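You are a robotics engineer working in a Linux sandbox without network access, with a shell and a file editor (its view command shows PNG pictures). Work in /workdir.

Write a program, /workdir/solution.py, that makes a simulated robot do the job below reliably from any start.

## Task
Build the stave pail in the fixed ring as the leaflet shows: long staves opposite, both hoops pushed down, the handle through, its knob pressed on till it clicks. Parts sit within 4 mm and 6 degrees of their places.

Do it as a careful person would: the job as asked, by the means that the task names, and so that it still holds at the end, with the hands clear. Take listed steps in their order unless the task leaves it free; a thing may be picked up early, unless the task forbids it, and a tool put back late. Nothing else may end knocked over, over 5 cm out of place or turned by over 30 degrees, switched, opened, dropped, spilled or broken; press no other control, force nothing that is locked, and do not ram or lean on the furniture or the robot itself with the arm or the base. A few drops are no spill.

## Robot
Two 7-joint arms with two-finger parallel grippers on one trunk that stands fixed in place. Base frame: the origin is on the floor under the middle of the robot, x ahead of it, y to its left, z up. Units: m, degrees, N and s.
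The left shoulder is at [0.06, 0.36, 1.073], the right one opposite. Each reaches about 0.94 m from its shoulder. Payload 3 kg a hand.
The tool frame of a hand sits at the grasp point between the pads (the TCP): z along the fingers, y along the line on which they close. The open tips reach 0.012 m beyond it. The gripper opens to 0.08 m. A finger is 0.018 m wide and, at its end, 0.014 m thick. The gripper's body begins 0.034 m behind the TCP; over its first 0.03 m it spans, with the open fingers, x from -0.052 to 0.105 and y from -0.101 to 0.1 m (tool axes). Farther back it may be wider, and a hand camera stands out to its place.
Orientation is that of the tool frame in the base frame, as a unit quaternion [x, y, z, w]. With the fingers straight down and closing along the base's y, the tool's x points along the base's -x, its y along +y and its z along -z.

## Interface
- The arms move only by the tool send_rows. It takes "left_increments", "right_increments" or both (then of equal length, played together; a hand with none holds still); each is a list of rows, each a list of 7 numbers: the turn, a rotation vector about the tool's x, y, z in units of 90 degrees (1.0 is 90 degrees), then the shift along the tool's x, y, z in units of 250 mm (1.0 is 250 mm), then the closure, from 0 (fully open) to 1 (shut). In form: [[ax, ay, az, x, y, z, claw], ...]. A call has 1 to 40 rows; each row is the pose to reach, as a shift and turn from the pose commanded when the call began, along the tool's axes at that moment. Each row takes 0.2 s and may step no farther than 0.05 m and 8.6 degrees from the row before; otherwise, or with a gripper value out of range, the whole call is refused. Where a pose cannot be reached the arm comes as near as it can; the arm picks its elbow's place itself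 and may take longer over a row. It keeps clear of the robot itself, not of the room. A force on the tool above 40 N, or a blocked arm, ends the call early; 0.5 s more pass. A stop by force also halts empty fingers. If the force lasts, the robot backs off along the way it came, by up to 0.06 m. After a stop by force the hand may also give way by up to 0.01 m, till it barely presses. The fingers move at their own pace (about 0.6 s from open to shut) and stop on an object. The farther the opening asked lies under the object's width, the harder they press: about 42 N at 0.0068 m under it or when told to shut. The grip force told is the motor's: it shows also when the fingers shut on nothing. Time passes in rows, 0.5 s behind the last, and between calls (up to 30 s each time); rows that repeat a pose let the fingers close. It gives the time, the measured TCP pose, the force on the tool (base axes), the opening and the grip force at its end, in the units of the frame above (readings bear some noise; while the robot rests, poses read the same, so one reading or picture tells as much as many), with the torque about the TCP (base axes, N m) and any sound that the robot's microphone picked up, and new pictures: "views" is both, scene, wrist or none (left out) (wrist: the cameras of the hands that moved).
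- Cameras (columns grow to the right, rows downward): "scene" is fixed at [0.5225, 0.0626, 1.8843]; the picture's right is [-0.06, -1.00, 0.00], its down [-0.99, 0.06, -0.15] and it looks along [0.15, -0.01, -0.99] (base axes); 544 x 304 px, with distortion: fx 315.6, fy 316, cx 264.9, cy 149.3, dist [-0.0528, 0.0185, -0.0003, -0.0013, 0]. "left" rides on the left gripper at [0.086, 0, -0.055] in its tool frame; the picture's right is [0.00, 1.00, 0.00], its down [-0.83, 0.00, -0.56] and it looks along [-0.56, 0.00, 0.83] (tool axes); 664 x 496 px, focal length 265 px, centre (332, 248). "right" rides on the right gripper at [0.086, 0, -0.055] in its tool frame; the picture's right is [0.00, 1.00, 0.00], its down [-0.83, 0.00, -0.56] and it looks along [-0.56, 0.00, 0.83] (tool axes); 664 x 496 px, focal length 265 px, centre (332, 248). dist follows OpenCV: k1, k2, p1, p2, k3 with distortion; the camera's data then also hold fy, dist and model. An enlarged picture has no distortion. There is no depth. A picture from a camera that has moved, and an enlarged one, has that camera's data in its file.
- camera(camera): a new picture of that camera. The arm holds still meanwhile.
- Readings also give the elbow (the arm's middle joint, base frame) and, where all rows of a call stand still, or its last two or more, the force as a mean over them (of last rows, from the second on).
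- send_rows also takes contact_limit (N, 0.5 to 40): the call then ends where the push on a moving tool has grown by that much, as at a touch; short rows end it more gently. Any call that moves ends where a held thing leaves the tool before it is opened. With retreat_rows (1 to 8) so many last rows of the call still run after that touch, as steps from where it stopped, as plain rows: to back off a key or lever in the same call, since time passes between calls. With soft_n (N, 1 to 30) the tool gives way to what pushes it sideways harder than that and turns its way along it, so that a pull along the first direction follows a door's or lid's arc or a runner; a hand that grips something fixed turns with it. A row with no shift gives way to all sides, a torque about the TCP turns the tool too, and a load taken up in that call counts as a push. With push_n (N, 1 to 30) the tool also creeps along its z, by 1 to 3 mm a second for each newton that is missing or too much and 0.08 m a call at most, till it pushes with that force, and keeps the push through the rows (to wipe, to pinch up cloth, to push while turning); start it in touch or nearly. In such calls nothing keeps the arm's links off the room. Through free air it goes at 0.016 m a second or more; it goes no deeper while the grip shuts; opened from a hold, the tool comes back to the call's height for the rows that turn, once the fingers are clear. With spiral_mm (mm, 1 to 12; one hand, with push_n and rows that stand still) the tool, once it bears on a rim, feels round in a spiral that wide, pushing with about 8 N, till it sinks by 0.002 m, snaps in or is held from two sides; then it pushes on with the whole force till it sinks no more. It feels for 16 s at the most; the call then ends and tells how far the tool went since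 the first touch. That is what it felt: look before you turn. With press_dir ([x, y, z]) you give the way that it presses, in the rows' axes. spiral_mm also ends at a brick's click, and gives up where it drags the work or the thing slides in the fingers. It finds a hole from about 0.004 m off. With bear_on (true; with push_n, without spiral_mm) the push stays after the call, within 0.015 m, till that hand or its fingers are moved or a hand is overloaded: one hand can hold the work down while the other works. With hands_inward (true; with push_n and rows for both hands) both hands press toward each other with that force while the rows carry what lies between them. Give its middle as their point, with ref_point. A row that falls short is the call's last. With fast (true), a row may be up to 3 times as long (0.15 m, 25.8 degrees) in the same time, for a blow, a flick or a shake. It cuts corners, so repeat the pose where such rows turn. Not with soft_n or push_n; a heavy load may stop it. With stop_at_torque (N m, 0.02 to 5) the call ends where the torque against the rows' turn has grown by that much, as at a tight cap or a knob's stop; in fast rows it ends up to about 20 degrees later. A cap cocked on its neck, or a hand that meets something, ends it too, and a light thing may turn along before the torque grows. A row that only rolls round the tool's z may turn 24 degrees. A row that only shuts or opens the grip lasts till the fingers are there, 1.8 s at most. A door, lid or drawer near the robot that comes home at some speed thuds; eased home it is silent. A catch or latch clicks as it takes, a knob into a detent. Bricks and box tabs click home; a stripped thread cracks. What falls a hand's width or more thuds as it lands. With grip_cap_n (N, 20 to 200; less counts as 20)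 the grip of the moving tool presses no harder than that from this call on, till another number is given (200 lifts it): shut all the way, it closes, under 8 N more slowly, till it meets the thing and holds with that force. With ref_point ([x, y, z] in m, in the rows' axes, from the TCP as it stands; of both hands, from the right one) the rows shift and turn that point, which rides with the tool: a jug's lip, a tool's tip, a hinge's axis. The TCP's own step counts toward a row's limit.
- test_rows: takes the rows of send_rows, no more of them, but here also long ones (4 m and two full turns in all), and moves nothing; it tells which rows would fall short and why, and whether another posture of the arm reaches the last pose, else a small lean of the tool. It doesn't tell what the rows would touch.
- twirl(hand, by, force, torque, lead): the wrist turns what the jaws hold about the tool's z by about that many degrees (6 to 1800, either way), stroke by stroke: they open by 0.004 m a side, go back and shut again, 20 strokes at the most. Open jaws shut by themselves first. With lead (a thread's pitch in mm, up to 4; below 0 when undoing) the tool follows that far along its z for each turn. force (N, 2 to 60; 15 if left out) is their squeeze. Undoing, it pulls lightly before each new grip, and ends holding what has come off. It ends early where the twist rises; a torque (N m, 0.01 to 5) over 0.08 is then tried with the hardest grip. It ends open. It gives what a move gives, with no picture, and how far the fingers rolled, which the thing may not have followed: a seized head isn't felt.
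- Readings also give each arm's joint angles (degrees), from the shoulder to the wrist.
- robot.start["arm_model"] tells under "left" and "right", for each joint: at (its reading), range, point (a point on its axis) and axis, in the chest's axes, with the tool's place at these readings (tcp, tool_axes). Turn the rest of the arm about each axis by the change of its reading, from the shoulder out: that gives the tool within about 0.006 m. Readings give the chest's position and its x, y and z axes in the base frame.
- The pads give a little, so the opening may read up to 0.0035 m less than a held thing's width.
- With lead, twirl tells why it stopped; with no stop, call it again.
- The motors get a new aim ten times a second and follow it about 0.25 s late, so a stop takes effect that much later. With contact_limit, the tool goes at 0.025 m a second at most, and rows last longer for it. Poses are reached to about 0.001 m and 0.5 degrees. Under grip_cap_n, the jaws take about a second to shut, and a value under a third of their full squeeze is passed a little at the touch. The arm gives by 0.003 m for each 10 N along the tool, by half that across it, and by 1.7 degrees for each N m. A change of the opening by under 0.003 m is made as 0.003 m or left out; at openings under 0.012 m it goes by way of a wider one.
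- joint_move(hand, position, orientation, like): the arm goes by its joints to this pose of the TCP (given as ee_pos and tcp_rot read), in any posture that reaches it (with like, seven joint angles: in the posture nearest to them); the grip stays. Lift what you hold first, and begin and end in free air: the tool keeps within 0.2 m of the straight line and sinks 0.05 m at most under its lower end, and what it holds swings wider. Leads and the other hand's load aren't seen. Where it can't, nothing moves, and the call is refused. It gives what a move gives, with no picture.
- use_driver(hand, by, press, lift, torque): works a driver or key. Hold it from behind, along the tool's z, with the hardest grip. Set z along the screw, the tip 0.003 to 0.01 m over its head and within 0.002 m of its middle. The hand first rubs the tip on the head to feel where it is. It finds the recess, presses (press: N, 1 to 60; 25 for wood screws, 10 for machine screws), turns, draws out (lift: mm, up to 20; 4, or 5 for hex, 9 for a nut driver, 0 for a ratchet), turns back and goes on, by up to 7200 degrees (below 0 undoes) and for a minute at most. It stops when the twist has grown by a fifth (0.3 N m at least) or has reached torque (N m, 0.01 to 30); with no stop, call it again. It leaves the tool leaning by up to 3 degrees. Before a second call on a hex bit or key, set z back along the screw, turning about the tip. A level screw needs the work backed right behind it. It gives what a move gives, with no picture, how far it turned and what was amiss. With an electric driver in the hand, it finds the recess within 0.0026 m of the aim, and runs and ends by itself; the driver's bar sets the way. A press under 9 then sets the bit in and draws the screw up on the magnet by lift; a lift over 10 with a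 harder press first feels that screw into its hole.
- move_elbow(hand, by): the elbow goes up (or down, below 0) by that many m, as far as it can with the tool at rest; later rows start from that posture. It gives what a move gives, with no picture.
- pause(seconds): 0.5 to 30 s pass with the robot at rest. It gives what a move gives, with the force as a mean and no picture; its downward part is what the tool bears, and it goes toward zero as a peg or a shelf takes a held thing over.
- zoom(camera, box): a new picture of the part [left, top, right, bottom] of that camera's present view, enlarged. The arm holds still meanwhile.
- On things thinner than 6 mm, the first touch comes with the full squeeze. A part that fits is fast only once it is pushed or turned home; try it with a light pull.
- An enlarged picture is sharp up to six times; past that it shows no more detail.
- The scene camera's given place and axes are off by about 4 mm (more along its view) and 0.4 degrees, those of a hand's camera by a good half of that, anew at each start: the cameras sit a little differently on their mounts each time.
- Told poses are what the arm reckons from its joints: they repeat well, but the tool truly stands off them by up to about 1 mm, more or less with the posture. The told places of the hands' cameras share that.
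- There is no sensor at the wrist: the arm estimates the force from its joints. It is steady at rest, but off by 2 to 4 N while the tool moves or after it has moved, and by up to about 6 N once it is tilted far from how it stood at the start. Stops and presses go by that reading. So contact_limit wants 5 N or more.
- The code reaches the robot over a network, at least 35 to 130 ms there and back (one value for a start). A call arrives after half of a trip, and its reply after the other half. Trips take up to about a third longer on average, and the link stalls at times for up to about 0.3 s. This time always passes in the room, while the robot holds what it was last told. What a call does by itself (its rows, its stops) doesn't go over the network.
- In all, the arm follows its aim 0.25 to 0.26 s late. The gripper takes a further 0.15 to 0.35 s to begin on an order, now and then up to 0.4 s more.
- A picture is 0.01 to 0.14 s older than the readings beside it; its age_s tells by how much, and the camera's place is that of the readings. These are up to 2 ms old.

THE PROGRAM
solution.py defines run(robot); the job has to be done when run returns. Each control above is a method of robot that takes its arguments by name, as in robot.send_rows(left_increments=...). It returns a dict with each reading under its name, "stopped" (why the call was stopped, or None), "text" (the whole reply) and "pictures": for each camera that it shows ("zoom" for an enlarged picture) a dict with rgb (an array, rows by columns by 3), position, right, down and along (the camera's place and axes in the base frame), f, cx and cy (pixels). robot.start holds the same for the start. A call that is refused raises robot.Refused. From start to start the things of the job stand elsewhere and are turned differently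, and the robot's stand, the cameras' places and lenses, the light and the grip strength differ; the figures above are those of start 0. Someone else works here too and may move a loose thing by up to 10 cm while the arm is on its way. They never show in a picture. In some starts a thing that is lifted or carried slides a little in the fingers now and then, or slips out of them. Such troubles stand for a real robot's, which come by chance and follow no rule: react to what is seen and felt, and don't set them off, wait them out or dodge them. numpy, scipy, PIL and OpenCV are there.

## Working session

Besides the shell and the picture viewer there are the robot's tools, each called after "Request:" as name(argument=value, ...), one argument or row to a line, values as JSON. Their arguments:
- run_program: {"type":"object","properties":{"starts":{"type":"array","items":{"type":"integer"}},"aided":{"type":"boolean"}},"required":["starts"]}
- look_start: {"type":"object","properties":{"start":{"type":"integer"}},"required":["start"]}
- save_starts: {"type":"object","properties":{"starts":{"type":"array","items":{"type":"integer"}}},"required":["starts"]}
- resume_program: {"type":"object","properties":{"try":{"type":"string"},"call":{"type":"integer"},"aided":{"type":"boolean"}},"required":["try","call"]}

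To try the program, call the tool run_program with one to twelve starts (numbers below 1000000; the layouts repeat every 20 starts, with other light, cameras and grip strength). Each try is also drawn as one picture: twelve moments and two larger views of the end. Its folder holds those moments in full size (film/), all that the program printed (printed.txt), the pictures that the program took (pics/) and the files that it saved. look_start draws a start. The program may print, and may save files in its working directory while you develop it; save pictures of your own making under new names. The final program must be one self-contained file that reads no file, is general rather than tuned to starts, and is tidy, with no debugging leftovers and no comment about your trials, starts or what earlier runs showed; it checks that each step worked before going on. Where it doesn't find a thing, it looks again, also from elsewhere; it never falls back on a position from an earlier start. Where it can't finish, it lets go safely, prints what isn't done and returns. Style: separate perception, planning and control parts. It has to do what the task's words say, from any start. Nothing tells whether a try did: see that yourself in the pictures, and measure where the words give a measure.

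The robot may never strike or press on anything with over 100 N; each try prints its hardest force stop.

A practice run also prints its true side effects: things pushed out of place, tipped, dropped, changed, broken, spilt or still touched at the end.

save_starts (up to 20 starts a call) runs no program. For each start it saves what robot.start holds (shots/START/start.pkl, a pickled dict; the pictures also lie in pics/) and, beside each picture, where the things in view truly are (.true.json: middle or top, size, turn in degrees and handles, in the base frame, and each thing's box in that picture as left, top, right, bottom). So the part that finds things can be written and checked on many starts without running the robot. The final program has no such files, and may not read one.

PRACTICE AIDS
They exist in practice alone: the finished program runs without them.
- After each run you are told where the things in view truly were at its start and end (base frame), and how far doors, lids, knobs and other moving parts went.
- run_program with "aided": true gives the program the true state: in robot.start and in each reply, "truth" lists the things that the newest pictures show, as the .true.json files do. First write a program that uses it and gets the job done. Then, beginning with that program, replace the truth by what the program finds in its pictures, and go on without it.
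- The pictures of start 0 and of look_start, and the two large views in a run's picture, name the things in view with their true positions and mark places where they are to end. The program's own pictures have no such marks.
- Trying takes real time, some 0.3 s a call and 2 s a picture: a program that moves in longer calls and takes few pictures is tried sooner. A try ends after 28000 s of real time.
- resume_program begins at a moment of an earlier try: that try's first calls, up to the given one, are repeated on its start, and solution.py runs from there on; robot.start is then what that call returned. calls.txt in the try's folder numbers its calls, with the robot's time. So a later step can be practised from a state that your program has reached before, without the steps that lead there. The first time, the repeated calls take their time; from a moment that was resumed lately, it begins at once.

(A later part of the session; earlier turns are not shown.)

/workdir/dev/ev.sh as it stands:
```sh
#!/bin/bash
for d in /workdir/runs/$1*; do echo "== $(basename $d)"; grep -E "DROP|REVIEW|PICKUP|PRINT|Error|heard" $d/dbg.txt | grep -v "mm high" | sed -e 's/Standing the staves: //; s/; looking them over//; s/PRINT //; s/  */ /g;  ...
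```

```bash
cd /workdir; dev/ev.sh 065 170 | head -150
```

```text
== 065_start69
[155] DROP LONG_STAVE foot [853. -83.4 70.2]
[199] REVIEW racked 8 seated 1 strays ['L [891.7 -13.5 767.9] ~ [ 0.5 -0.4 -1.2] tilt 74/73.5'] missing 0 0 79
[215] PICKUP [891.6 -13.2 768.4] out [ 1.8 -2.5 9.5] up [-1.3 9.5 2.8] None 1
[229] it slipped out of the fingers
[270] REVIEW racked 8 seated 1 strays ['L [891.2 -13.8 768.1] ~ [ 0.1 -0.6 -0.9] tilt 74/73.4'] missing 0 0 99
[286] PICKUP [891.7 -13.3 768.2] out [ 1.7 -2.6 9.5] up [-1.3 9.5 2.8] None 0
[298] DROP SHORT_STAVE foot [742. 2.3 62.8]
[342] REVIEW racked 7 seated 1 strays ['L [895. -13.9 767.7] ~ [-0.2 -0.7 -0.3] tilt 75/74.0', 'S [834.2 -31.3 766.8] ~ [-1.9 -0.1 1.7] tilt 65/76.0'] missing 0 0 90
[358] PICKUP [895.7 -12.9 767.7] out [ 1.7 -2.5 9.5] up [-1. 9.6 2.7] None 0
[373] PICKUP [835.7 -31. 765.9] out [-4.1 0.1 9.1] up [ 9.1 -0.4 4.1] None 2
[445] REVIEW racked 6 seated 2 strays ['L [809.9 171.1 849.1] ~ [-0.2 0.3 -1. ] tilt 0/0.2', 'S [835. -31.1 766.2] ~ [-1.2 0.1 1.1] tilt 65/64.8'] missing 0 0 118
[465] PICKUP [809.7 171.3 850.1] out [ 0.1 10. -0. ] up [ 0. 0. 10.] ('left', np.float64(11.2), 'edge', array([ 77.4, 0. , 172.6]), array([ 2. , -7.6, -6.1]), 0.0756) 1
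[472] Retrieving a stave: the fingers did not close on it
[515] REVIEW racked 6 seated 1 strays ['L [807.3 85. 775.5] ~ [ 0.1 0.1 -0.6] tilt 86/85.5', 'L [807.3 85. 775.5] ~ [ 0.1 0.1 -0.6] tilt 86/85.5', 'S [835. -31. 766.3] ~ 
[536] PICKUP [807.6 84.7 776.2] out [-0.1 0.8 10. ] up [ 0. -10. 0.8] None 1
[551] PICKUP [807.4 84.8 776.1] out [-0.1 0.8 10. ] up [ 0.1 -10. 0.8] None 2
[571] PICKUP [835.8 -31.1 765.5] out [-4.2 0. 9.1] up [ 9.1 -0.4 4.2] None 1
[622] its tongue does not find the groove
[679] REVIEW racked 6 seated 1 strays ['L [806.2 85.8 777.2] ~ [-1. 1. 1.2] tilt 86/94.6', 'L [909.2 -13.8 765.7] ~ [ 0.1 0.3 -1.3] tilt 74/74.0', 'S [824.9 -30.3 762.2] 
[700] PICKUP [807.3 84.8 776.5] out [-0. 0.8 10. ] up [ 0. -10. 0.8] ('left', np.float64(4.1), 'edge', array([82.8, 0. , 40.9]), array([ 0.1, -7.3, -6.9]), 0.072) 4
[807] REVIEW racked 7 seated 1 strays ['L [908.1 -14. 766.5] ~ [-1.1 0.2 -0.6] tilt 74/83.5', 'S [825. -30.1 761.8] ~ [-1.1 0. 0.7] tilt 71/70.2'] missing 0 0 87
[822] PICKUP [909. -13.8 766.6] out [ 1.4 -2.5 9.6] up [-2.3 9.3 2.8] None 0
[837] PICKUP [825.6 -30.5 761.3] out [-3.2 0.1 9.5] up [ 9.5 -0.4 3.2] None 1
[882] a stave no longer stands as it stood
[923] REVIEW racked 7 seated 1 strays ['L [909. -13.9 766.4] ~ [-0.1 0.3 -0.7] tilt 74/73.9', 'S [824.9 -30.5 762.1] ~ [-1.2 -0.3 1.1] tilt 71/70.1'] missing 0 0 83
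[936] PICKUP [908.9 -13.9 767. ] out [ 1.4 -2.5 9.6] up [-2.3 9.3 2.8] None 0
[951] PICKUP [825.8 -30.4 761.1] out [-3.2 0. 9.5] up [ 9.5 -0.5 3.2] None 1
[960] DROP LONG_STAVE foot [846.2 -97.9 68. ]
[1005] REVIEW racked 7 seated 1 strays ['L [909.1 -13.8 766.1] ~ [-0. 0.4 -0.9] tilt 74/74.0', 'S [825.1 -30.2 762.1] ~ [-1. -0. 1.] tilt 71/70.0'] missing 0 0 95
[1020] PICKUP [908.9 -14. 767. ] out [ 1.4 -2.5 9.6] up [-2.3 9.3 2.8] None 0
[1034] PICKUP [825.8 -30.4 760.9] out [-3.2 0. 9.5] up [ 9.4 -0.4 3.2] None 1
[1081] GAVE UP 1 a stave no longer stands as it stood
== 065_start70
[153] A stave leans; setting it upright
[182] DROP LONG_STAVE foot [ 845.6 -263.8 67.2]
[225] REVIEW racked 9 seated 1 strays [] missing 0 0 61
[234] DROP LONG_STAVE foot [844.8 -69.2 68.1]
[278] REVIEW racked 8 seated 1 strays ['L [823.2 12.1 777.8] ~ [ 0.3 -0.3 -0.3] tilt 87/86.9'] missing 0 0 97
[298] PICKUP [823.2 12.3 778.3] out [ 0. -0.5 10. ] up [-0.9 9.9 0.5] None 3
[370] REVIEW racked 7 seated 2 strays ['L [808. 170.6 850.3] ~ [-0.8 0.2 0.2] tilt 0/0.2'] missing 0 0 89
[391] PICKUP [809.8 170.8 849.6] out [ 0. 10. 0.] up [ 0. -0. 10.] ('left', np.float64(13.7), 'edge', array([ 79.8, 0. , 172.7]), array([-2.1, -7.6, -6.2]), 0.0756) 1
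[398] Retrieving a stave: the fingers did not close on it
[437] REVIEW racked 7 seated 1 strays ['L [793.8 84.6 782.2] ~ [-0.1 0.2 0.1] tilt 86/85.8', 'L [794.2 84.8 781.2] ~ [ 0.3 0.4 -0.9] tilt 86/86.0'] missing 0 0 129
[458] PICKUP [794.7 84.9 781.5] out [-2.8 1.1 9.5] up [-1.1 -9.9 0.8] None 3
[474] PICKUP [794.5 84.8 781.7] out [-2.8 1. 9.5] up [-1.1 -9.9 0.8] None 3
[483] DROP SHORT_STAVE foot [ 646.7 -101.8 87.7]
[485] heard: thud, thud
[527] REVIEW racked 6 seated 1 strays ['L [798.3 84.1 783.3] ~ [ 4.4 -0.3 1.2] tilt 86/87.1', 'L [793.4 84.7 781.9] ~ [-0.4 0.3 -0.2] tilt 86/85.8', 'S [787. -96.3 810.1]
[548] PICKUP [794.5 84.8 781.6] out [-2.8 1. 9.5] up [-1.1 -9.9 0.8] None 4
[564] PICKUP [794.6 85. 781.5] out [-2.8 1.1 9.5] up [-1.1 -9.9 0.8] None 3
[636] its tongue does not find the groove
[694] REVIEW racked 6 seated 1 strays ['L [793.4 84.5 781.7] ~ [-0.5 0.1 -0.4] tilt 86/86.0', 'S [787.4 -98. 810.7] ~ [ 4.5 -0.4 0.6] tilt 0/6.8'] missing 1 0 123
[715] PICKUP [794.2 85. 781.5] out [-2.7 1.1 9.6] up [-1.1 -9.9 0.8] ('right', np.float64(10.5), 'edge', array([ 78.7, 0. , 142. ]), array([ 0.9, 4.1, -9.1]), 0.0756) 2
[729] Retrieving a stave: the left arm fell short
[776] REVIEW racked 6 seated 1 strays ['L [809.6 11.2 777.8] ~ [ 0.8 -0.2 -0.3] tilt 90/89.5', 'L [960.2 -94.9 744.8] ~ [ 0.4 0.7 -1.4] tilt 94/94.4', 'S [945.9 -65.9 745
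[797] PICKUP [809.8 11.5 778. ] out [ 0. -0.1 10. ] up [-0.6 10. 0.1] None 3
[814] PICKUP [960. -95.2 745.2] out [ -0.3 0.7 -10. ] up [ 4.5 -8.9 -0.8] None 0
[830] PICKUP [945.2 -66.4 746.7] out [ -0.3 0.7 -10. ] up [ 4.5 -8.9 -0.7] None 1
[927] REVIEW racked 5 seated 2 strays ['L [960.5 -95. 744.8] ~ [ 0.6 0.6 -1.3] tilt 94/94.5', 'L [960.8 -94.8 744.2] ~ [ 1. 0.8 -2. ] tilt 94/94.9'] missing 0 1 111
[943] PICKUP [960. -95.4 745.1] out [ -0.3 0.7 -10. ] up [ 4.5 -8.9 -0.8] None 0
[958] PICKUP [960.1 -95.3 745.1] out [ -0.3 0.7 -10. ] up [ 4.5 -8.9 -0.8] None 0
[1032] REVIEW racked 4 seated 3 strays ['L [960.5 -95. 744.7] ~ [ 0.6 0.6 -1.4] tilt 94/94.4', 'L [814.3 11.4 770.5] ~ [ 5.5 -0. -7.7] tilt 90/92.8'] missing 0 1 110
[1047] PICKUP [959.9 -95.2 745.2] out [ -0.2 0.7 -10. ] up [ 4.5 -8.9 -0.8] None 0
[1069] PICKUP [809.6 11.4 777.9] out [ 0. -0.1 10. ] up [-0.6 10. 0.1] None 2
[1171] REVIEW racked 3 seated 3 strays ['L [960.1 -94.8 745. ] ~ [ 0.3 0.8 -1.1] tilt 94/94.4', 'L [813.1 27.5 764.5] ~ [ 4.2 16.1 -13.6] tilt 90/98.2', 'S [945.6 -65.1 7
[1186] PICKUP [959.9 -95.3 745.2] out [ -0.3 0.7 -10. ] up [ 4.5 -8.9 -0.8] None 0
[1226] PICKUP [945.5 -66.1 746.1] out [ -0.3 0.7 -10. ] up [ 4.5 -8.9 -0.8] None 0
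[1241] PICKUP [945.5 -66. 746.1] out [ -0.2 0.8 -10. ] up [ 4.5 -8.9 -0.8] None 0
[1367] REVIEW racked 2 seated 4 strays ['L [960.4 -95. 745. ] ~ [ 0.5 0.6 -1.2] tilt 94/94.4', 'L [818.9 -16. 763.7] ~ [ 10. -27.4 -14.4] tilt 90/95.7', 'S [946.4 -65.9 7
[1382] PICKUP [959.9 -95.4 745.2] out [ -0.2 0.8 -10. ] up [ 4.5 -8.9 -0.8] None 0
[1413] PICKUP [945.4 -66.1 746. ] out [ -0.2 0.7 -10. ] up [ 4.5 -8.9 -0.7] None 0
[1428] PICKUP [945.4 -66.2 746.3] out [ -0.2 0.7 -10. ] up [ 4.5 -8.9 -0.7] None 0
[1514] REVIEW racked 1 seated 5 strays ['L [960.5 -94.7 744.4] ~ [ 0.6 0.9 -1.7] tilt 94/94.4', 'S [ 784.2 -180.9 810.1] ~ [ 0.4 -0.3 0. ] tilt 0/0.3', 'S [946.6 -65.3 74
[1530] PICKUP [959.8 -95.5 745.6] out [ -0.2 0.8 -10. ] up [ 4.5 -8.9 -0.8] None 0
[1545] PICKUP [ 783.3 -180.5 810.7] out [-10. -0. -0.] up [-0. -0. 10.] None 1
[1561] PICKUP [948. -65.8 745.2] out [0.3 1.3 9.9] up [ 4.5 -8.9 1. ] None 0
[1561] The bottom has shifted; dragging it back
[1590] The bottom has shifted; dragging it back
[1616] The bottom has shifted; dragging it back
[1727] REVIEW racked 0 seated 6 strays ['L [960.2 -94.8 744.8] ~ [ 0.4 0.8 -1.4] tilt 94/94.4', 'L [810.6 15.4 773.8] ~ [ 1.8 0. -4.4] tilt 90/96.6', 'S [765.5 159.8 818.
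[1743] PICKUP [960.1 -95.3 745. ] out [ -0.2 0.8 -10. ] up [ 4.5 -8.9 -0.8] None 0
[1764] PICKUP [809.1 15.3 778.2] out [-0. -0.2 10. ] up [ 0.3 10. 0.2] ('right', np.float64(0.5), 'edge', array([77.2, 0. , 72.7]), array([ 0.1, 4.2, -9.1]), 0.072) 2
[1865] REVIEW racked 1 seated 5 strays ['L [960. -94.9 744.9] ~ [ 0.1 0.7 -1.2] tilt 94/94.6'] missing 0 3 96
[1881] PICKUP [959.9 -95.2 745.1] out [ -0.1 0.8 -10. ] up [ 4.5 -8.9 -0.8] None 0
[1894] there is no free way for the hand
[1951] REVIEW racked 1 seated 6 strays ['L [859.3 -97.8 842.1] ~ [ 4.4 -0.2 -1. ] tilt 2/9.1', 'S [643.1 107.1 766.2] ~ [-122.8 -52.3 -50.9] tilt 0/84.8', 'S [765.6 160.6
[1967] PICKUP [859.3 -97.6 842.9] out [ 9.8 1.1 -1.6] up [1.6 0.1 9.9] None 1
[2002] PICKUP [766.9 159.8 816.9] out [-5.8 8.1 0. ] up [ 0. 0. 10.] ('left', np.float64(1.2), 'face', array([ 69.5, 0. , 121. ]), array([ -0.3, 0.4, -10. ]), 0.028) 3
[2012] Retrieving a stave: the right arm fell short
[2012] there is no free way for the hand
[2012] GAVE UP 1 there is no free way for the hand
[2016] The left hand could not be taken clear: there is no free way for the hand
== 065_start71
[103] DROP LONG_STAVE foot [815.6 -28.7 68.3]
[147] REVIEW racked 9 seated 0 strays ['L [915.7 17.1 747.4] ~ [0. 0.3 0.2] tilt 87/97.1'] missing 0 0 76
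[168] PICKUP [916.2 14.7 742.5] out [ -0.7 0. -10. ] up [ 8.5 5.3 -0.6] None 1
[220] a stave no longer stands as it stood
[261] REVIEW racked 9 seated 0 strays ['L [915.1 17.4 746.9] ~ [-0.6 0.6 -0.2] tilt 87/96.8'] missing 0 0 85
[281] PICKUP [915.7 16.3 746.8] out [-0.4 -0.4 10. ] up [8.6 5.1 0.5] None 1
[410] REVIEW racked 8 seated 1 strays ['L [915.7 17.6 747.2] ~ [0.1 0.8 0.1] tilt 87/97.4'] missing 0 0 82
[432] PICKUP [916.3 15.1 743. ] out [ -0.8 -0.1 -10. ] up [ 8.5 5.3 -0.7] None 0
[432] The bottom has shifted; dragging it back
[457] a stave does not stand in the groove
[499] REVIEW racked 8 seated 0 strays ['L [814.4 126.8 774.4] ~ [-0.3 -0. 0.3] tilt 93/93.0', 'L [914.3 16.4 747.6] ~ [-1.4 -0.4 0.5] tilt 87/87.0'] missing 0 0 123
[518] PICKUP [815.7 126.3 773.8] out [ -0.5 -0.4 -10. ] up [ 2.1 9.8 -0.5] ('left', np.float64(8.8), 'edge', array([62.2, 0. , 81.1]), array([-1.1, -2.9, -9.5]), 0.072) 2
[526] Retrieving a stave: it slipped out of the fingers
[565] REVIEW racked 8 seated 0 strays ['L [801.6 129.6 774.4] ~ [-1. 0.8 0.3] tilt 93/92.9', 'L [915.7 17.2 747.8] ~ [-0. 0.3 0.7] tilt 87/97.3'] missing 0 0 128
[586] PICKUP [802.9 128.9 773.8] out [ 0.5 -0.7 -10. ] up [ 2.6 9.6 -0.5] ('left', np.float64(9.0), 'edge', array([ 57.8, 0. , 113.4]), array([-1.1, -5.8, -8.1]), 0.072) 
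[683] REVIEW racked 9 seated 0 strays ['L [914.5 16.6 747.3] ~ [-1.2 -0.2 0.2] tilt 87/87.1'] missing 0 0 77
[702] PICKUP [915.7 16.3 746.8] out [-0.4 -0.3 10. ] up [8.6 5.1 0.5] None 0
[741] a stave no longer stands as it stood
[782] REVIEW racked 9 seated 0 strays ['L [915.8 16.9 745.6] ~ [ 0.1 0.1 -1.5] tilt 87/96.2'] missing 0 0 74
[803] PICKUP [916.2 14.9 742.8] out [ -0.8 0. -10. ] up [ 8.5 5.3 -0.7] None 0
[817] DROP LONG_STAVE foot [845. -95.7 67.9]
[858] REVIEW racked 8 seated 0 strays ['L [915. 16.7 747. ] ~ [-0.6 -0.2 -0.1] tilt 87/96.6', 'L [ 821.6 -214.6 769.1] ~ [1. 0.6 3. ] tilt 94/96.9'] missing 0 0 86
[878] PICKUP [916.4 15.1 743. ] out [ -0.9 0.1 -10. ] up [ 8.5 5.3 -0.7] None 0
[911] DROP SHORT_STAVE foot [855.6 37.4 60.1]
[954] REVIEW racked 7 seated 0 strays ['L [915.1 16.7 746.9] ~ [-0.6 -0.1 -0.2] tilt 87/87.0', 'L [915.1 16.7 746.9] ~ [-0.6 -0.1 -0.2] tilt 87/87.0', 'S [804.4 108.5 774
[975] PICKUP [915.7 16.2 746.9] out [-0.4 -0.4 10. ] up [8.6 5.1 0.5] None 0
[992] PICKUP [915.8 16.2 746.5] out [-0.4 -0.3 10. ] up [8.6 5.1 0.5] None 0
[1008] PICKUP [804.9 107.9 773.5] out [ 0.1 -0.5 10. ] up [-4.2 9.1 0.5] ('left', np.float64(6.8), 'edge', array([ 82.2, 0. , 102.2]), array([ 3.5, -7.3, -5.9]), 0.072) 2
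[1087] REVIEW racked 8 seated 0 strays ['L [915. 16.5 746.9] ~ [-0.7 -0.3 -0.2] tilt 87/86.7', 'L [915. 16.5 746.9] ~ [-0.7 -0.3 -0.2] tilt 87/86.7'] missing 0 0 102
[1108] PICKUP [915.7 16.4 746.7] out [-0.5 -0.2 10. ] up [8.6 5.1 0.5] None 0
[1125] PICKUP [915.7 16.3 746.8] out [-0.4 -0.3 10. ] up [8.6 5.1 0.5] None 0
[1197] REVIEW racked 7 seated 1 strays ['L [915.4 17. 748.7] ~ [-0.3 0.2 1.5] tilt 87/97.6', 'L [ 820.3 -215.1 764.6] ~ [-0.4 0.1 -1.5] tilt 94/87.7'] missing 0 0 85
[1218] PICKUP [915.3 16.3 749.3] out [-1.3 -0.3 -9.9] up [ 8.5 5.1 -1.3] None 0
[1315] REVIEW racked 6 seated 2 strays ['L [915.8 17.2 748.2] ~ [0.2 0.4 1.1] tilt 87/97.4', 'L [ 821.1 -215.4 764.8] ~ [ 0.5 -0.2 -1.3] tilt 94/88.3'] missing 0 0 81
[1458] REVIEW racked 5 seated 3 strays ['L [ 820.9 -213.5 765.6] ~ [ 0.2 1.6 -0.5] tilt 94/92.5', 'L [916.3 17.7 745.9] ~ [ 0.7 0.9 -1.3] tilt 87/97.0'] missing 0 0 83
[1566] REVIEW racked 4 seated 4 strays ['L [915.8 17.3 748. ] ~ [0.1 0.5 0.9] tilt 87/97.3', 'L [ 821.2 -215.2 763.9] ~ [ 0.5 -0. -2.2] tilt 94/87.8'] missing 0 0 80
[1586] PICKUP [915.9 16.1 745.9] out [-0.5 -0.1 10. ] up [8.6 5.1 0.5] None 0
[1672] REVIEW racked 3 seated 5 strays ['L [915.3 17.2 747.5] ~ [-0.4 0.4 0.4] tilt 87/97.1', 'L [ 821.7 -214.2 766. ] ~ [ 1. 1. -0.1] tilt 94/94.7'] missing 0 0 84
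[1689] PICKUP [915.7 16.1 746.9] out [-0.4 -0.3 10. ] up [8.6 5.1 0.5] None 0
[1710] PICKUP [ 820.3 -214.9 766. ] out [ 7. 0.8 -7.1] up [ 0.4 -10. -0.7] ('right', np.float64(19.0), 'face', array([ 68.7, 28.1, 134.7]), array([-0.8, -1.6, -9.8]), 0.0
[1717] Retrieving a stave: the fingers met something
[1761] REVIEW racked 3 seated 5 strays ['L [915.4 17.3 747.4] ~ [-0.3 0.5 0.3] tilt 87/97.2'] missing 1 0 91
[1781] PICKUP [915.5 16.4 746.9] out [-0.4 -0.3 10. ] up [8.6 5.1 0.5] None 0
[1856] REVIEW racked 2 seated 6 strays ['L [915.4 17.5 748. ] ~ [-0.2 0.7 0.9] tilt 87/97.8', 'L [ 819.8 -214.6 765.7] ~ [-0.9 0.6 -0.4] tilt 94/94.6'] missing 0 0 83
[1875] PICKUP [915.7 16.5 746.9] out [-0.4 -0.2 10. ] up [8.6 5.1 0.5] None 0
[1896] PICKUP [ 820.7 -215. 765.5] out [ 7.1 0.8 -7. ] up [ 0.4 -10. -0.7] ('right', np.float64(18.6), 'face', array([ 70.2, 28.7, 107. ]), array([ -0.8, 0.4, -10. ]), 0.
[1904] Retrieving a stave: the right arm was stopped: stopped in row 1 (right hand): the force on the tool passed its limit at 40 N (the readings are from after the stop)
[1948] REVIEW racked 2 seated 6 strays ['L [ 824.5 -215.3 759.1] ~ [ 4.8 -1.1 -7. ] tilt 95/92.5', 'L [916. 17.5 746.4] ~ [ 0.3 0.7 -0.7] tilt 87/97.1'] missing 0 0 92
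[1964] PICKUP [ 820.7 -215.4 765.4] out [-6.8 0.8 7.3] up [ -0.9 -10. 0.2] None 1
[1984] PICKUP [915.8 16.3 746.3] out [-0.5 -0.1 10. ] up [8.6 5.1 0.5] None 0
[2057] REVIEW racked 1 seated 7 strays ['L [916.5 17.9 746.6] ~ [ 0.8 1.1 -0.5] tilt 87/97.5', 'L [ 823.3 -215.2 762.5] ~ [ 3.6 -1. -3.6] tilt 95/85.5'] missing 0 0 92
[2075] PICKUP [915.7 16.2 746.4] out [-0.5 -0.2 10. ] up [8.6 5.1 0.5] None 0
[2164] REVIEW racked 0 seated 7 strays ['L [ 818.7 -214.2 766.1] ~ [-0.9 -0.1 -0. ] tilt 95/95.8', 'L [914.1 16.3 747.7] ~ [-1.6 -0.5 0.6] tilt 87/87.1'] missing 0 1 97
[2180] PICKUP [ 820.4 -214.5 765.9] out [ 6.6 0.8 -7.5] up [ 0.2 -10. -0.9] None 1
[2199] PICKUP [915.7 16.2 746.3] out [-0.5 -0.2 10. ] up [8.6 5.1 0.5] None 0
[2199] GAVE UP 1 a stave is lost or lies where no hand can take it
```

```bash
cd /workdir; wc -l dev/src/*; ls runs | tail -20
```

```text
    31 dev/src/00_head.py
   127 dev/src/10_geometry.py
   255 dev/src/20_shapes.py
   199 dev/src/30_views.py
   311 dev/src/31_finding.py
   102 dev/src/32_strays.py
   234 dev/src/40_routes.py
   178 dev/src/41_staves.py
   177 dev/src/42_loose.py
   176 dev/src/43_retrieval.py
   146 dev/src/60_control.py
   258 dev/src/70_workshop.py
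   261 dev/src/71_stock.py
   224 dev/src/72_stavework.py
    91 dev/src/73_hoopwork.py
   210 dev/src/74_handlework.py
    30 dev/src/80_run.py
  3010 total
061_start53
061_start54
061_start55
061_start57
061_start58
061_start59
062_start57
063_start60
063_start61
063_start62
063_start63
063_start64
063_start65
063_start66
063_start67
064_start68
065_start69
065_start70
065_start71
065_start72
```

```bash
cd /workdir; cat dev/src/00_head.py dev/src/10_geometry.py dev/src/20_shapes.py
```

```text
"""Builds the stave pail: ten staves, two hoops, the handle and its knob.

The file has five parts: geometry, the parts' shapes, perception, planning and control.
The job at its end strings them together. Lengths are in metres, forces in newtons,
and a pose is a 4 x 4 matrix.
"""
import contextlib
import functools
import itertools
import math
from dataclasses import dataclass

import cv2
import numpy as np
from scipy.optimize import least_squares
from scipy.spatial import ConvexHull
from scipy.spatial.transform import Rotation


class Trouble(Exception):
    """A step did not work out; it may be tried again."""


class NoWay(Trouble):
    """The hand cannot get there."""


class Slipped(Trouble):
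    """The held thing has left the fingers."""


# ======================================================================================
# Geometry
# ======================================================================================

X, Y, Z = np.eye(3)


def unit(vectors):
    vectors = np.asarray(vectors, float)
    return vectors / np.maximum(np.linalg.norm(vectors, axis=-1, keepdims=True), 1e-12)


def dot(first, second):
    return np.sum(first * second, axis=-1)


def rotation(vector):
    """The rotation matrix of a rotation vector in radians."""
    return cv2.Rodrigues(np.array(vector, float))[0]


def turn(axis, degrees):
    return rotation(unit(axis) * math.radians(degrees))


def frame(z, y):
    """Axes with the given z, and with their y as near to the given one as can be."""
    z = unit(z)
    y = unit(y - z * dot(y, z))
    return np.column_stack([np.cross(y, z), y, z])


def pose(position=(0, 0, 0), axes=np.eye(3)):
    matrix = np.eye(4)
    matrix[:3, :3], matrix[:3, 3] = axes, position
    return matrix


def inverse(matrix):
    return pose(-matrix[:3, 3] @ matrix[:3, :3], matrix[:3, :3].T)


def outward(matrix, points):
    """Points given in a pose's own axes, as seen from outside."""
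    return np.asarray(points) @ matrix[:3, :3].T + matrix[:3, 3]


def carried(matrices, points):
    """Points that ride on each of several poses, as seen from outside."""
    return points @ np.swapaxes(matrices[..., :3, :3], -1, -2) + matrices[..., None, :3, 3]


def inward(matrix, points):
    """Outside points in a pose's own axes."""
    return (np.asarray(points) - matrix[:3, 3]) @ matrix[:3, :3]


def shifted(matrix, shift):
    return pose(matrix[:3, 3] + shift, matrix[:3, :3])


def backed(matrix, distance):
    """The pose drawn back along its own z."""
    return shifted(matrix, -distance * matrix[:3, 2])


def twisted(matrix, change, pivot=(0, 0, 0)):
    """The pose shifted by change[:3] and turned by change[3:] about a pivot, in its own axes."""
    axes = rotation(change[3:])
    return matrix @ pose(pivot - axes @ pivot + change[:3], axes)


def apart(first, second):
    """The distance and the angle in degrees between two poses."""
    cosine = (np.trace(first[:3, :3].T @ second[:3, :3]) - 1) / 2
    return (np.linalg.norm(first[:3, 3] - second[:3, 3]),
            math.degrees(math.acos(np.clip(cosine, -1, 1))))


def angle(first, second):
    """The angle in degrees between two directions."""
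    return np.degrees(np.arccos(np.clip(dot(unit(first), unit(second)), -1, 1)))


def azimuth(vector):
    return math.degrees(math.atan2(vector[1], vector[0]))


def wrapped(degrees, about=0.0, period=360.0):
    return (degrees - about + period / 2) % period - period / 2 + about


def line(start, goal, step, degrees=5.0):
    """Evenly spaced poses from just after start up to goal."""
    distance, swing = apart(start, goal)
    count = max(1, math.ceil(max(distance / step, swing / degrees)))
    vector = Rotation.from_matrix(start[:3, :3].T @ goal[:3, :3]).as_rotvec()
    return [pose(start[:3, 3] + share * (goal[:3, 3] - start[:3, 3]),
                 start[:3, :3] @ rotation(share * vector))
            for share in np.arange(1, count + 1) / count]


def grid(*axes):
    """All combinations of the given values, one to a row."""
    return np.stack(np.meshgrid(*axes, indexing="ij"), -1).reshape(-1, len(axes)).astype(float)


def span(reach, step):
    """Values from -reach to reach."""
    count = math.ceil(reach / step - 1e-9)
    return np.arange(-count, count + 1) * step


def shortfall(values, wanted):
    return np.maximum(wanted - np.asarray(values), 0)


def padded(points, margin):
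    """The corners of a cube round each of the points."""
    return (np.reshape(points, (-1, 1, 3)) + grid(*[(-margin, margin)] * 3)).reshape(-1, 3)


def chained(start, goals, step):
    """Evenly spaced poses through one goal after another."""
    return [between for first, second in zip([start, *goals], goals) for between in line(first, second, step)]


# ======================================================================================
# Shapes of the parts and of the hand
# ======================================================================================

class Shape:
    """A solid made of convex pieces, each given by its corners.

    Its edges are sampled as `points` with their `tangents` and the `normals` of the two faces
    that meet there. Samples of one edge err together, so the longer it is, the less are their
    `votes`. `cloud` holds points all over the solid's edges, for measuring gaps.
    """

    def __init__(self, pieces, spacing=0.004):
        hulls = [ConvexHull(corners) for corners in pieces]
        faces = [np.unique(hull.equations.round(7), axis=0) for hull in hulls]
        self.planes = np.tile([0.0, 0.0, 0.0, -1.0], (len(faces), max(map(len, faces)), 1))
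        for index, planes in enumerate(faces):
            self.planes[index, :len(planes)] = planes
        owners, points, tangents, normals, votes = map(np.array, zip(*(
            (index, *sample) for index, hull in enumerate(hulls)
            for sample in self._edge_samples(hull, spacing))))
        depths = self._piece_distances(points)
        depths[np.arange(len(points)), owners] = 1.0
        bare = depths.min(axis=1) > 1e-4
        self.points, self.tangents, self.normals = points[bare], tangents[bare], normals[bare]
        self.votes = votes[bare]
        self.sharp = dot(self.normals[:, 0], self.normals[:, 1]) < math.cos(math.radians(30))
        cloud = np.concatenate([*pieces, points])
        self.cloud = cloud[np.unique(np.round(cloud / 0.004), axis=0, return_index=True)[1]]
        self.middle = (cloud.min(axis=0) + cloud.max(axis=0)) / 2
        self.radius = np.linalg.norm(cloud - self.middle, axis=1).max()

    @staticmethod
    def _edge_samples(hull, spacing):
        for facet, neighbours in enumerate(hull.neighbors):
            for corner, other in enumerate(neighbours):
                normals = hull.equations[[facet, other], :3]
                if other < facet or normals[0] @ normals[1] > 0.9995:
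                    continue
                start, end = hull.points[np.delete(hull.simplices[facet], corner)]
                count = max(1, round(np.linalg.norm(end - start) / spacing))
                for share in (np.arange(count) + 0.5) / count:
                    yield start + share * (end - start), unit(end - start), normals, 5 / (4 + count)

    def add_outline(self, points, normal):
        """Adds a closed line that shows on a face, such as the rim of a hole."""
        self.points = np.r_[self.points, points]
        self.tangents = np.r_[self.tangents, unit(np.roll(points, -1, axis=0) - np.roll(points, 1, axis=0))]
        self.normals = np.r_[self.normals, np.tile(normal, (len(points), 2, 1))]
        self.votes = np.r_[self.votes, np.full(len(points), 0.7)]
        self.sharp = np.r_[self.sharp, np.full(len(points), True)]

    def _plane_distances(self, points):
        flat = self.planes.reshape(-1, 4)
        return (points @ flat[:, :3].T + flat[:, 3]).reshape(len(points), *self.planes.shape[:2])

    def _piece_distances(self, points):
        return self._plane_distances(points).max(axis=2)

    def distance(self, points):
        """How far each point lies outside the solid at least; negative inside."""
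        return self._piece_distances(points).min(axis=1)

    def hides(self, eye, points, growth=-2e-4):
        """Which points the solid, grown by so much, hides from the eye."""
        here = self._plane_distances(points) - growth
        there = self._plane_distances(eye[None]) - growth
        crossing = here / np.where(here == there, 1e-12, here - there)
        enters = np.where(here > 0, np.where(there > 0, 2.0, crossing), 0.0).max(axis=2)
        leaves = np.where((here <= 0) & (there > 0), crossing, 1.0).min(axis=2)
        return (enters < leaves).any(axis=1)


@dataclass(eq=False)
class Body:
    """A shape at a pose."""
    shape: Shape
    pose: np.ndarray

    @property
    def middle(self):
        return outward(self.pose, self.shape.middle)

    @property
    def cloud(self):
        return outward(self.pose, self.shape.cloud)

    def distance(self, points):
        return self.shape.distance(inward(self.pose, points))


def gap_between(first, second):
    return min(first.distance(second.cloud).min(), second.distance(first.cloud).min())


def cloud_of(bodies):
    return np.concatenate([np.zeros((0, 3)), *(body.cloud for body in bodies)])


def all_but(bodies, *left_out):
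    return [body for body in bodies if body not in left_out]


def revolved(profile, degrees):
    """The points of a (radius, height) profile, turned to each of the angles about z."""
    return np.array([[radius * math.cos(a), radius * math.sin(a), height]
                     for a in np.radians(degrees) for radius, height in profile])


def lathed(*profiles, sides=24):
    return Shape([revolved(profile, np.arange(sides) * 360 / sides) for profile in profiles], 0.003)


def annulus(profile, sides=60):
    return Shape([revolved(profile, np.array([k, k + 1]) * 360 / sides) for k in range(sides)], 0.01)


# The pail's frame has its origin on the axis, under the bottom. A stave's own frame is that of
# the pail when the stave stands at azimuth 0, so its x points outward.
STAVE_COUNT = 10
STAVE_SPAN = 360 / STAVE_COUNT
TAPER = math.tan(math.radians(3))
STAVE_UP, STAVE_OUT = unit([-TAPER, 0, 1]), unit([1, 0, TAPER])
SHORT_HEIGHT, LONG_HEIGHT = 0.125, 0.19
HOLE_HEIGHT, HOLE_RADIUS = 0.165, 0.007
LEDGES = (0.028, 0.092)
BOTTOM_THICKNESS, BOTTOM_APOTHEM = 0.012, 0.075
RING_FOOT, RING_TOP, RING_RADIUS = -0.015, 0.016, 0.103
FOOT = np.array([0.079, 0.0, 0.008])
GROOVE_PLAY = 0.0015
RACK_FLOOR, RACK_HEIGHT = 0.008, 0.031


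def inner_radius(height):
    return 0.06965 - TAPER * height


def outer_radius(height, ledges=len(LEDGES)):
    """The radius of a stave's outer face, above so many of its ledges."""
    return 0.08425 - TAPER * height - 0.00215 * ledges


def mid_wall(height):
    return (inner_radius(height) + outer_radius(height)) / 2


def stave_shape(crown):
    """A stave whose top is given as (height, share of the full width) levels."""
    def section(height, ledges, share=1.0, inner=None):
        inner = inner or inner_radius(height)
        half = (STAVE_SPAN / 2 - 0.2) * share
        side = inner * math.tan(math.radians(half))
        return np.vstack([[[inner, -side, height], [inner, side, height]],
                          revolved([(outer_radius(height, ledges), height)],
                                   np.linspace(-half, half, 5))])

    tongue = [section(h, 0, 0.97, BOTTOM_APOTHEM + 0.0005) for h in (0, BOTTOM_THICKNESS)]
    lower = [section(h, 0) for h in (BOTTOM_THICKNESS, LEDGES[0])]
    middle = [section(h, 1) for h in LEDGES]
    upper = [section(LEDGES[1], 2)] + [section(h, 2, share) for h, share in crown]
    return Shape([np.vstack(piece) for piece in (tongue, lower, middle, upper)], 0.003)


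def holed(stave):
    """The stave with the rims of the handle's hole on both its faces."""
    turns = np.radians(np.arange(0, 360, 18))
    ys, zs = HOLE_RADIUS * np.cos(turns), HOLE_HEIGHT + HOLE_RADIUS * np.sin(turns)
    stave.add_outline(np.column_stack([inner_radius(zs), ys, zs]), -STAVE_OUT)
    stave.add_outline(np.column_stack([np.sqrt(outer_radius(zs) ** 2 - ys ** 2), ys, zs]), STAVE_OUT)
    return stave


def hoop_shape(radius, height, ledge, wall=0.0022):
    """A hoop of this radius at the middle of its wall, with its origin at the lower rim."""
    shape = annulus(list(itertools.product((radius - wall / 2, radius + wall / 2), (0, height))))
    shape.wall_radius, shape.height, shape.ledge = radius, height, ledge
    return shape


def hoop_seat(shape, pail):
    return pail @ pose(shape.ledge * Z)


SHORT_STAVE = stave_shape([(SHORT_HEIGHT, 1.0)])
LONG_STAVE = holed(stave_shape([(0.171, 1.0), (0.182, 0.9), (0.188, 0.63), (LONG_HEIGHT, 0.3)]))
BROAD_HOOP = hoop_shape(0.0824, 0.018, LEDGES[0])
NARROW_HOOP = hoop_shape(0.0769, 0.012, LEDGES[1])
RING = annulus([(0.0848, RING_FOOT), (RING_RADIUS, RING_FOOT), (RING_RADIUS, RING_TOP),
                (0.0867, RING_TOP), (0.0848, RING_TOP - 0.002)])
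BOTTOM = Shape([revolved([(BOTTOM_APOTHEM / math.cos(math.radians(STAVE_SPAN / 2)), height)
                          for height in (0, BOTTOM_THICKNESS)],
                         np.arange(STAVE_COUNT) * STAVE_SPAN)])
RING_DISC = lathed([(RING_RADIUS, RING_FOOT), (RING_RADIUS, RING_TOP)])
RACK = Shape([grid((-0.123, 0.123), (-0.125, 0.125), (0, RACK_HEIGHT))])

# The handle's origin is at its tip, the knob's at the mouth of its hole; z is their axis.
ROD_RADIUS, ROD_LENGTH, HEAD_RADIUS = 0.006, 0.16, 0.011
KNOB_DEPTH, REST_HEIGHT = 0.012, 0.018
KNOB_PROFILE = np.array([(0.0085, 0), (HEAD_RADIUS, 0.003), (HEAD_RADIUS, 0.015), (0.007, 0.02)])
KNOB = lathed(KNOB_PROFILE)
HANDLE = lathed([(0.003, 0), (ROD_RADIUS, 0.003), (ROD_RADIUS, ROD_LENGTH)], KNOB_PROFILE + [0, ROD_LENGTH])
HANDLE.sharp[:] = False

# The hand in its tool frame, as (lowest corner, highest corner) boxes. A finger's boxes count y
# from its pad.
FULL_OPENING, FINGERTIP = 0.08, 0.012
WRIST_RADIUS, WRIST_BULGE = 0.06, 0.075
PALM_BOXES = np.array([
    [(-0.019, -0.102, -0.11), (0.019, 0.102, -0.034)],
    [(-0.026, -0.07, -0.11), (0.026, 0.07, -0.055)],
    [(-0.032, -0.04, -0.11), (0.032, 0.04, -0.075)],
    [(-0.052, -0.019, -0.085), (-0.02, 0.019, -0.046)],
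    [(0.072, -0.014, -0.086), (0.11, 0.014, -0.05)],
    [(0.02, -0.006, -0.1), (0.08, 0.006, -0.068)],
    [(-0.044, -0.044, -0.3), (0.044, 0.044, -0.1)]])
FINGER_BOXES = np.array([
    [(-0.009, 0, -0.008), (0.009, 0.014, FINGERTIP)],
    [(-0.0105, 0, -0.018), (0.0105, 0.02, -0.008)],
    [(-0.011, 0, -0.034), (0.011, 0.026, -0.018)]])


def finger_boxes(opening):
    boxes = FINGER_BOXES + Y * opening / 2
    return np.concatenate([boxes, np.sort(boxes * [1, -1, 1], axis=1)])


def hand_boxes(opening):
    return np.concatenate([PALM_BOXES, finger_boxes(opening)])


def hand_distance(tool, opening, points):
    """How far each point is from the hand; negative inside."""
    boxes = hand_boxes(opening)
    beyond = (np.abs(inward(tool, points)[:, None] - boxes.mean(axis=1))
              - (boxes[:, 1] - boxes[:, 0]) / 2)
    return (np.linalg.norm(np.maximum(beyond, 0), axis=2)
            + np.minimum(beyond.max(axis=2), 0)).min(axis=1)


@functools.cache
def hand_cloud(opening, spacing=0.014):
    """Points on the hand's surface, in the tool frame."""
    clouds = []
    for low, high in hand_boxes(opening):
        points = grid(*(np.linspace(a, b, math.ceil((b - a) / spacing) + 1)
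                        for a, b in zip(low, high)))
        clouds.append(points[(np.isclose(points, low) | np.isclose(points, high)).any(axis=1)])
    cloud = np.concatenate(clouds)
    return cloud[hand_distance(np.eye(4), opening, cloud) > -1e-4]


def finger_shape(opening):
    return Shape([grid(*box.T) for box in finger_boxes(opening)], 1.0)
```

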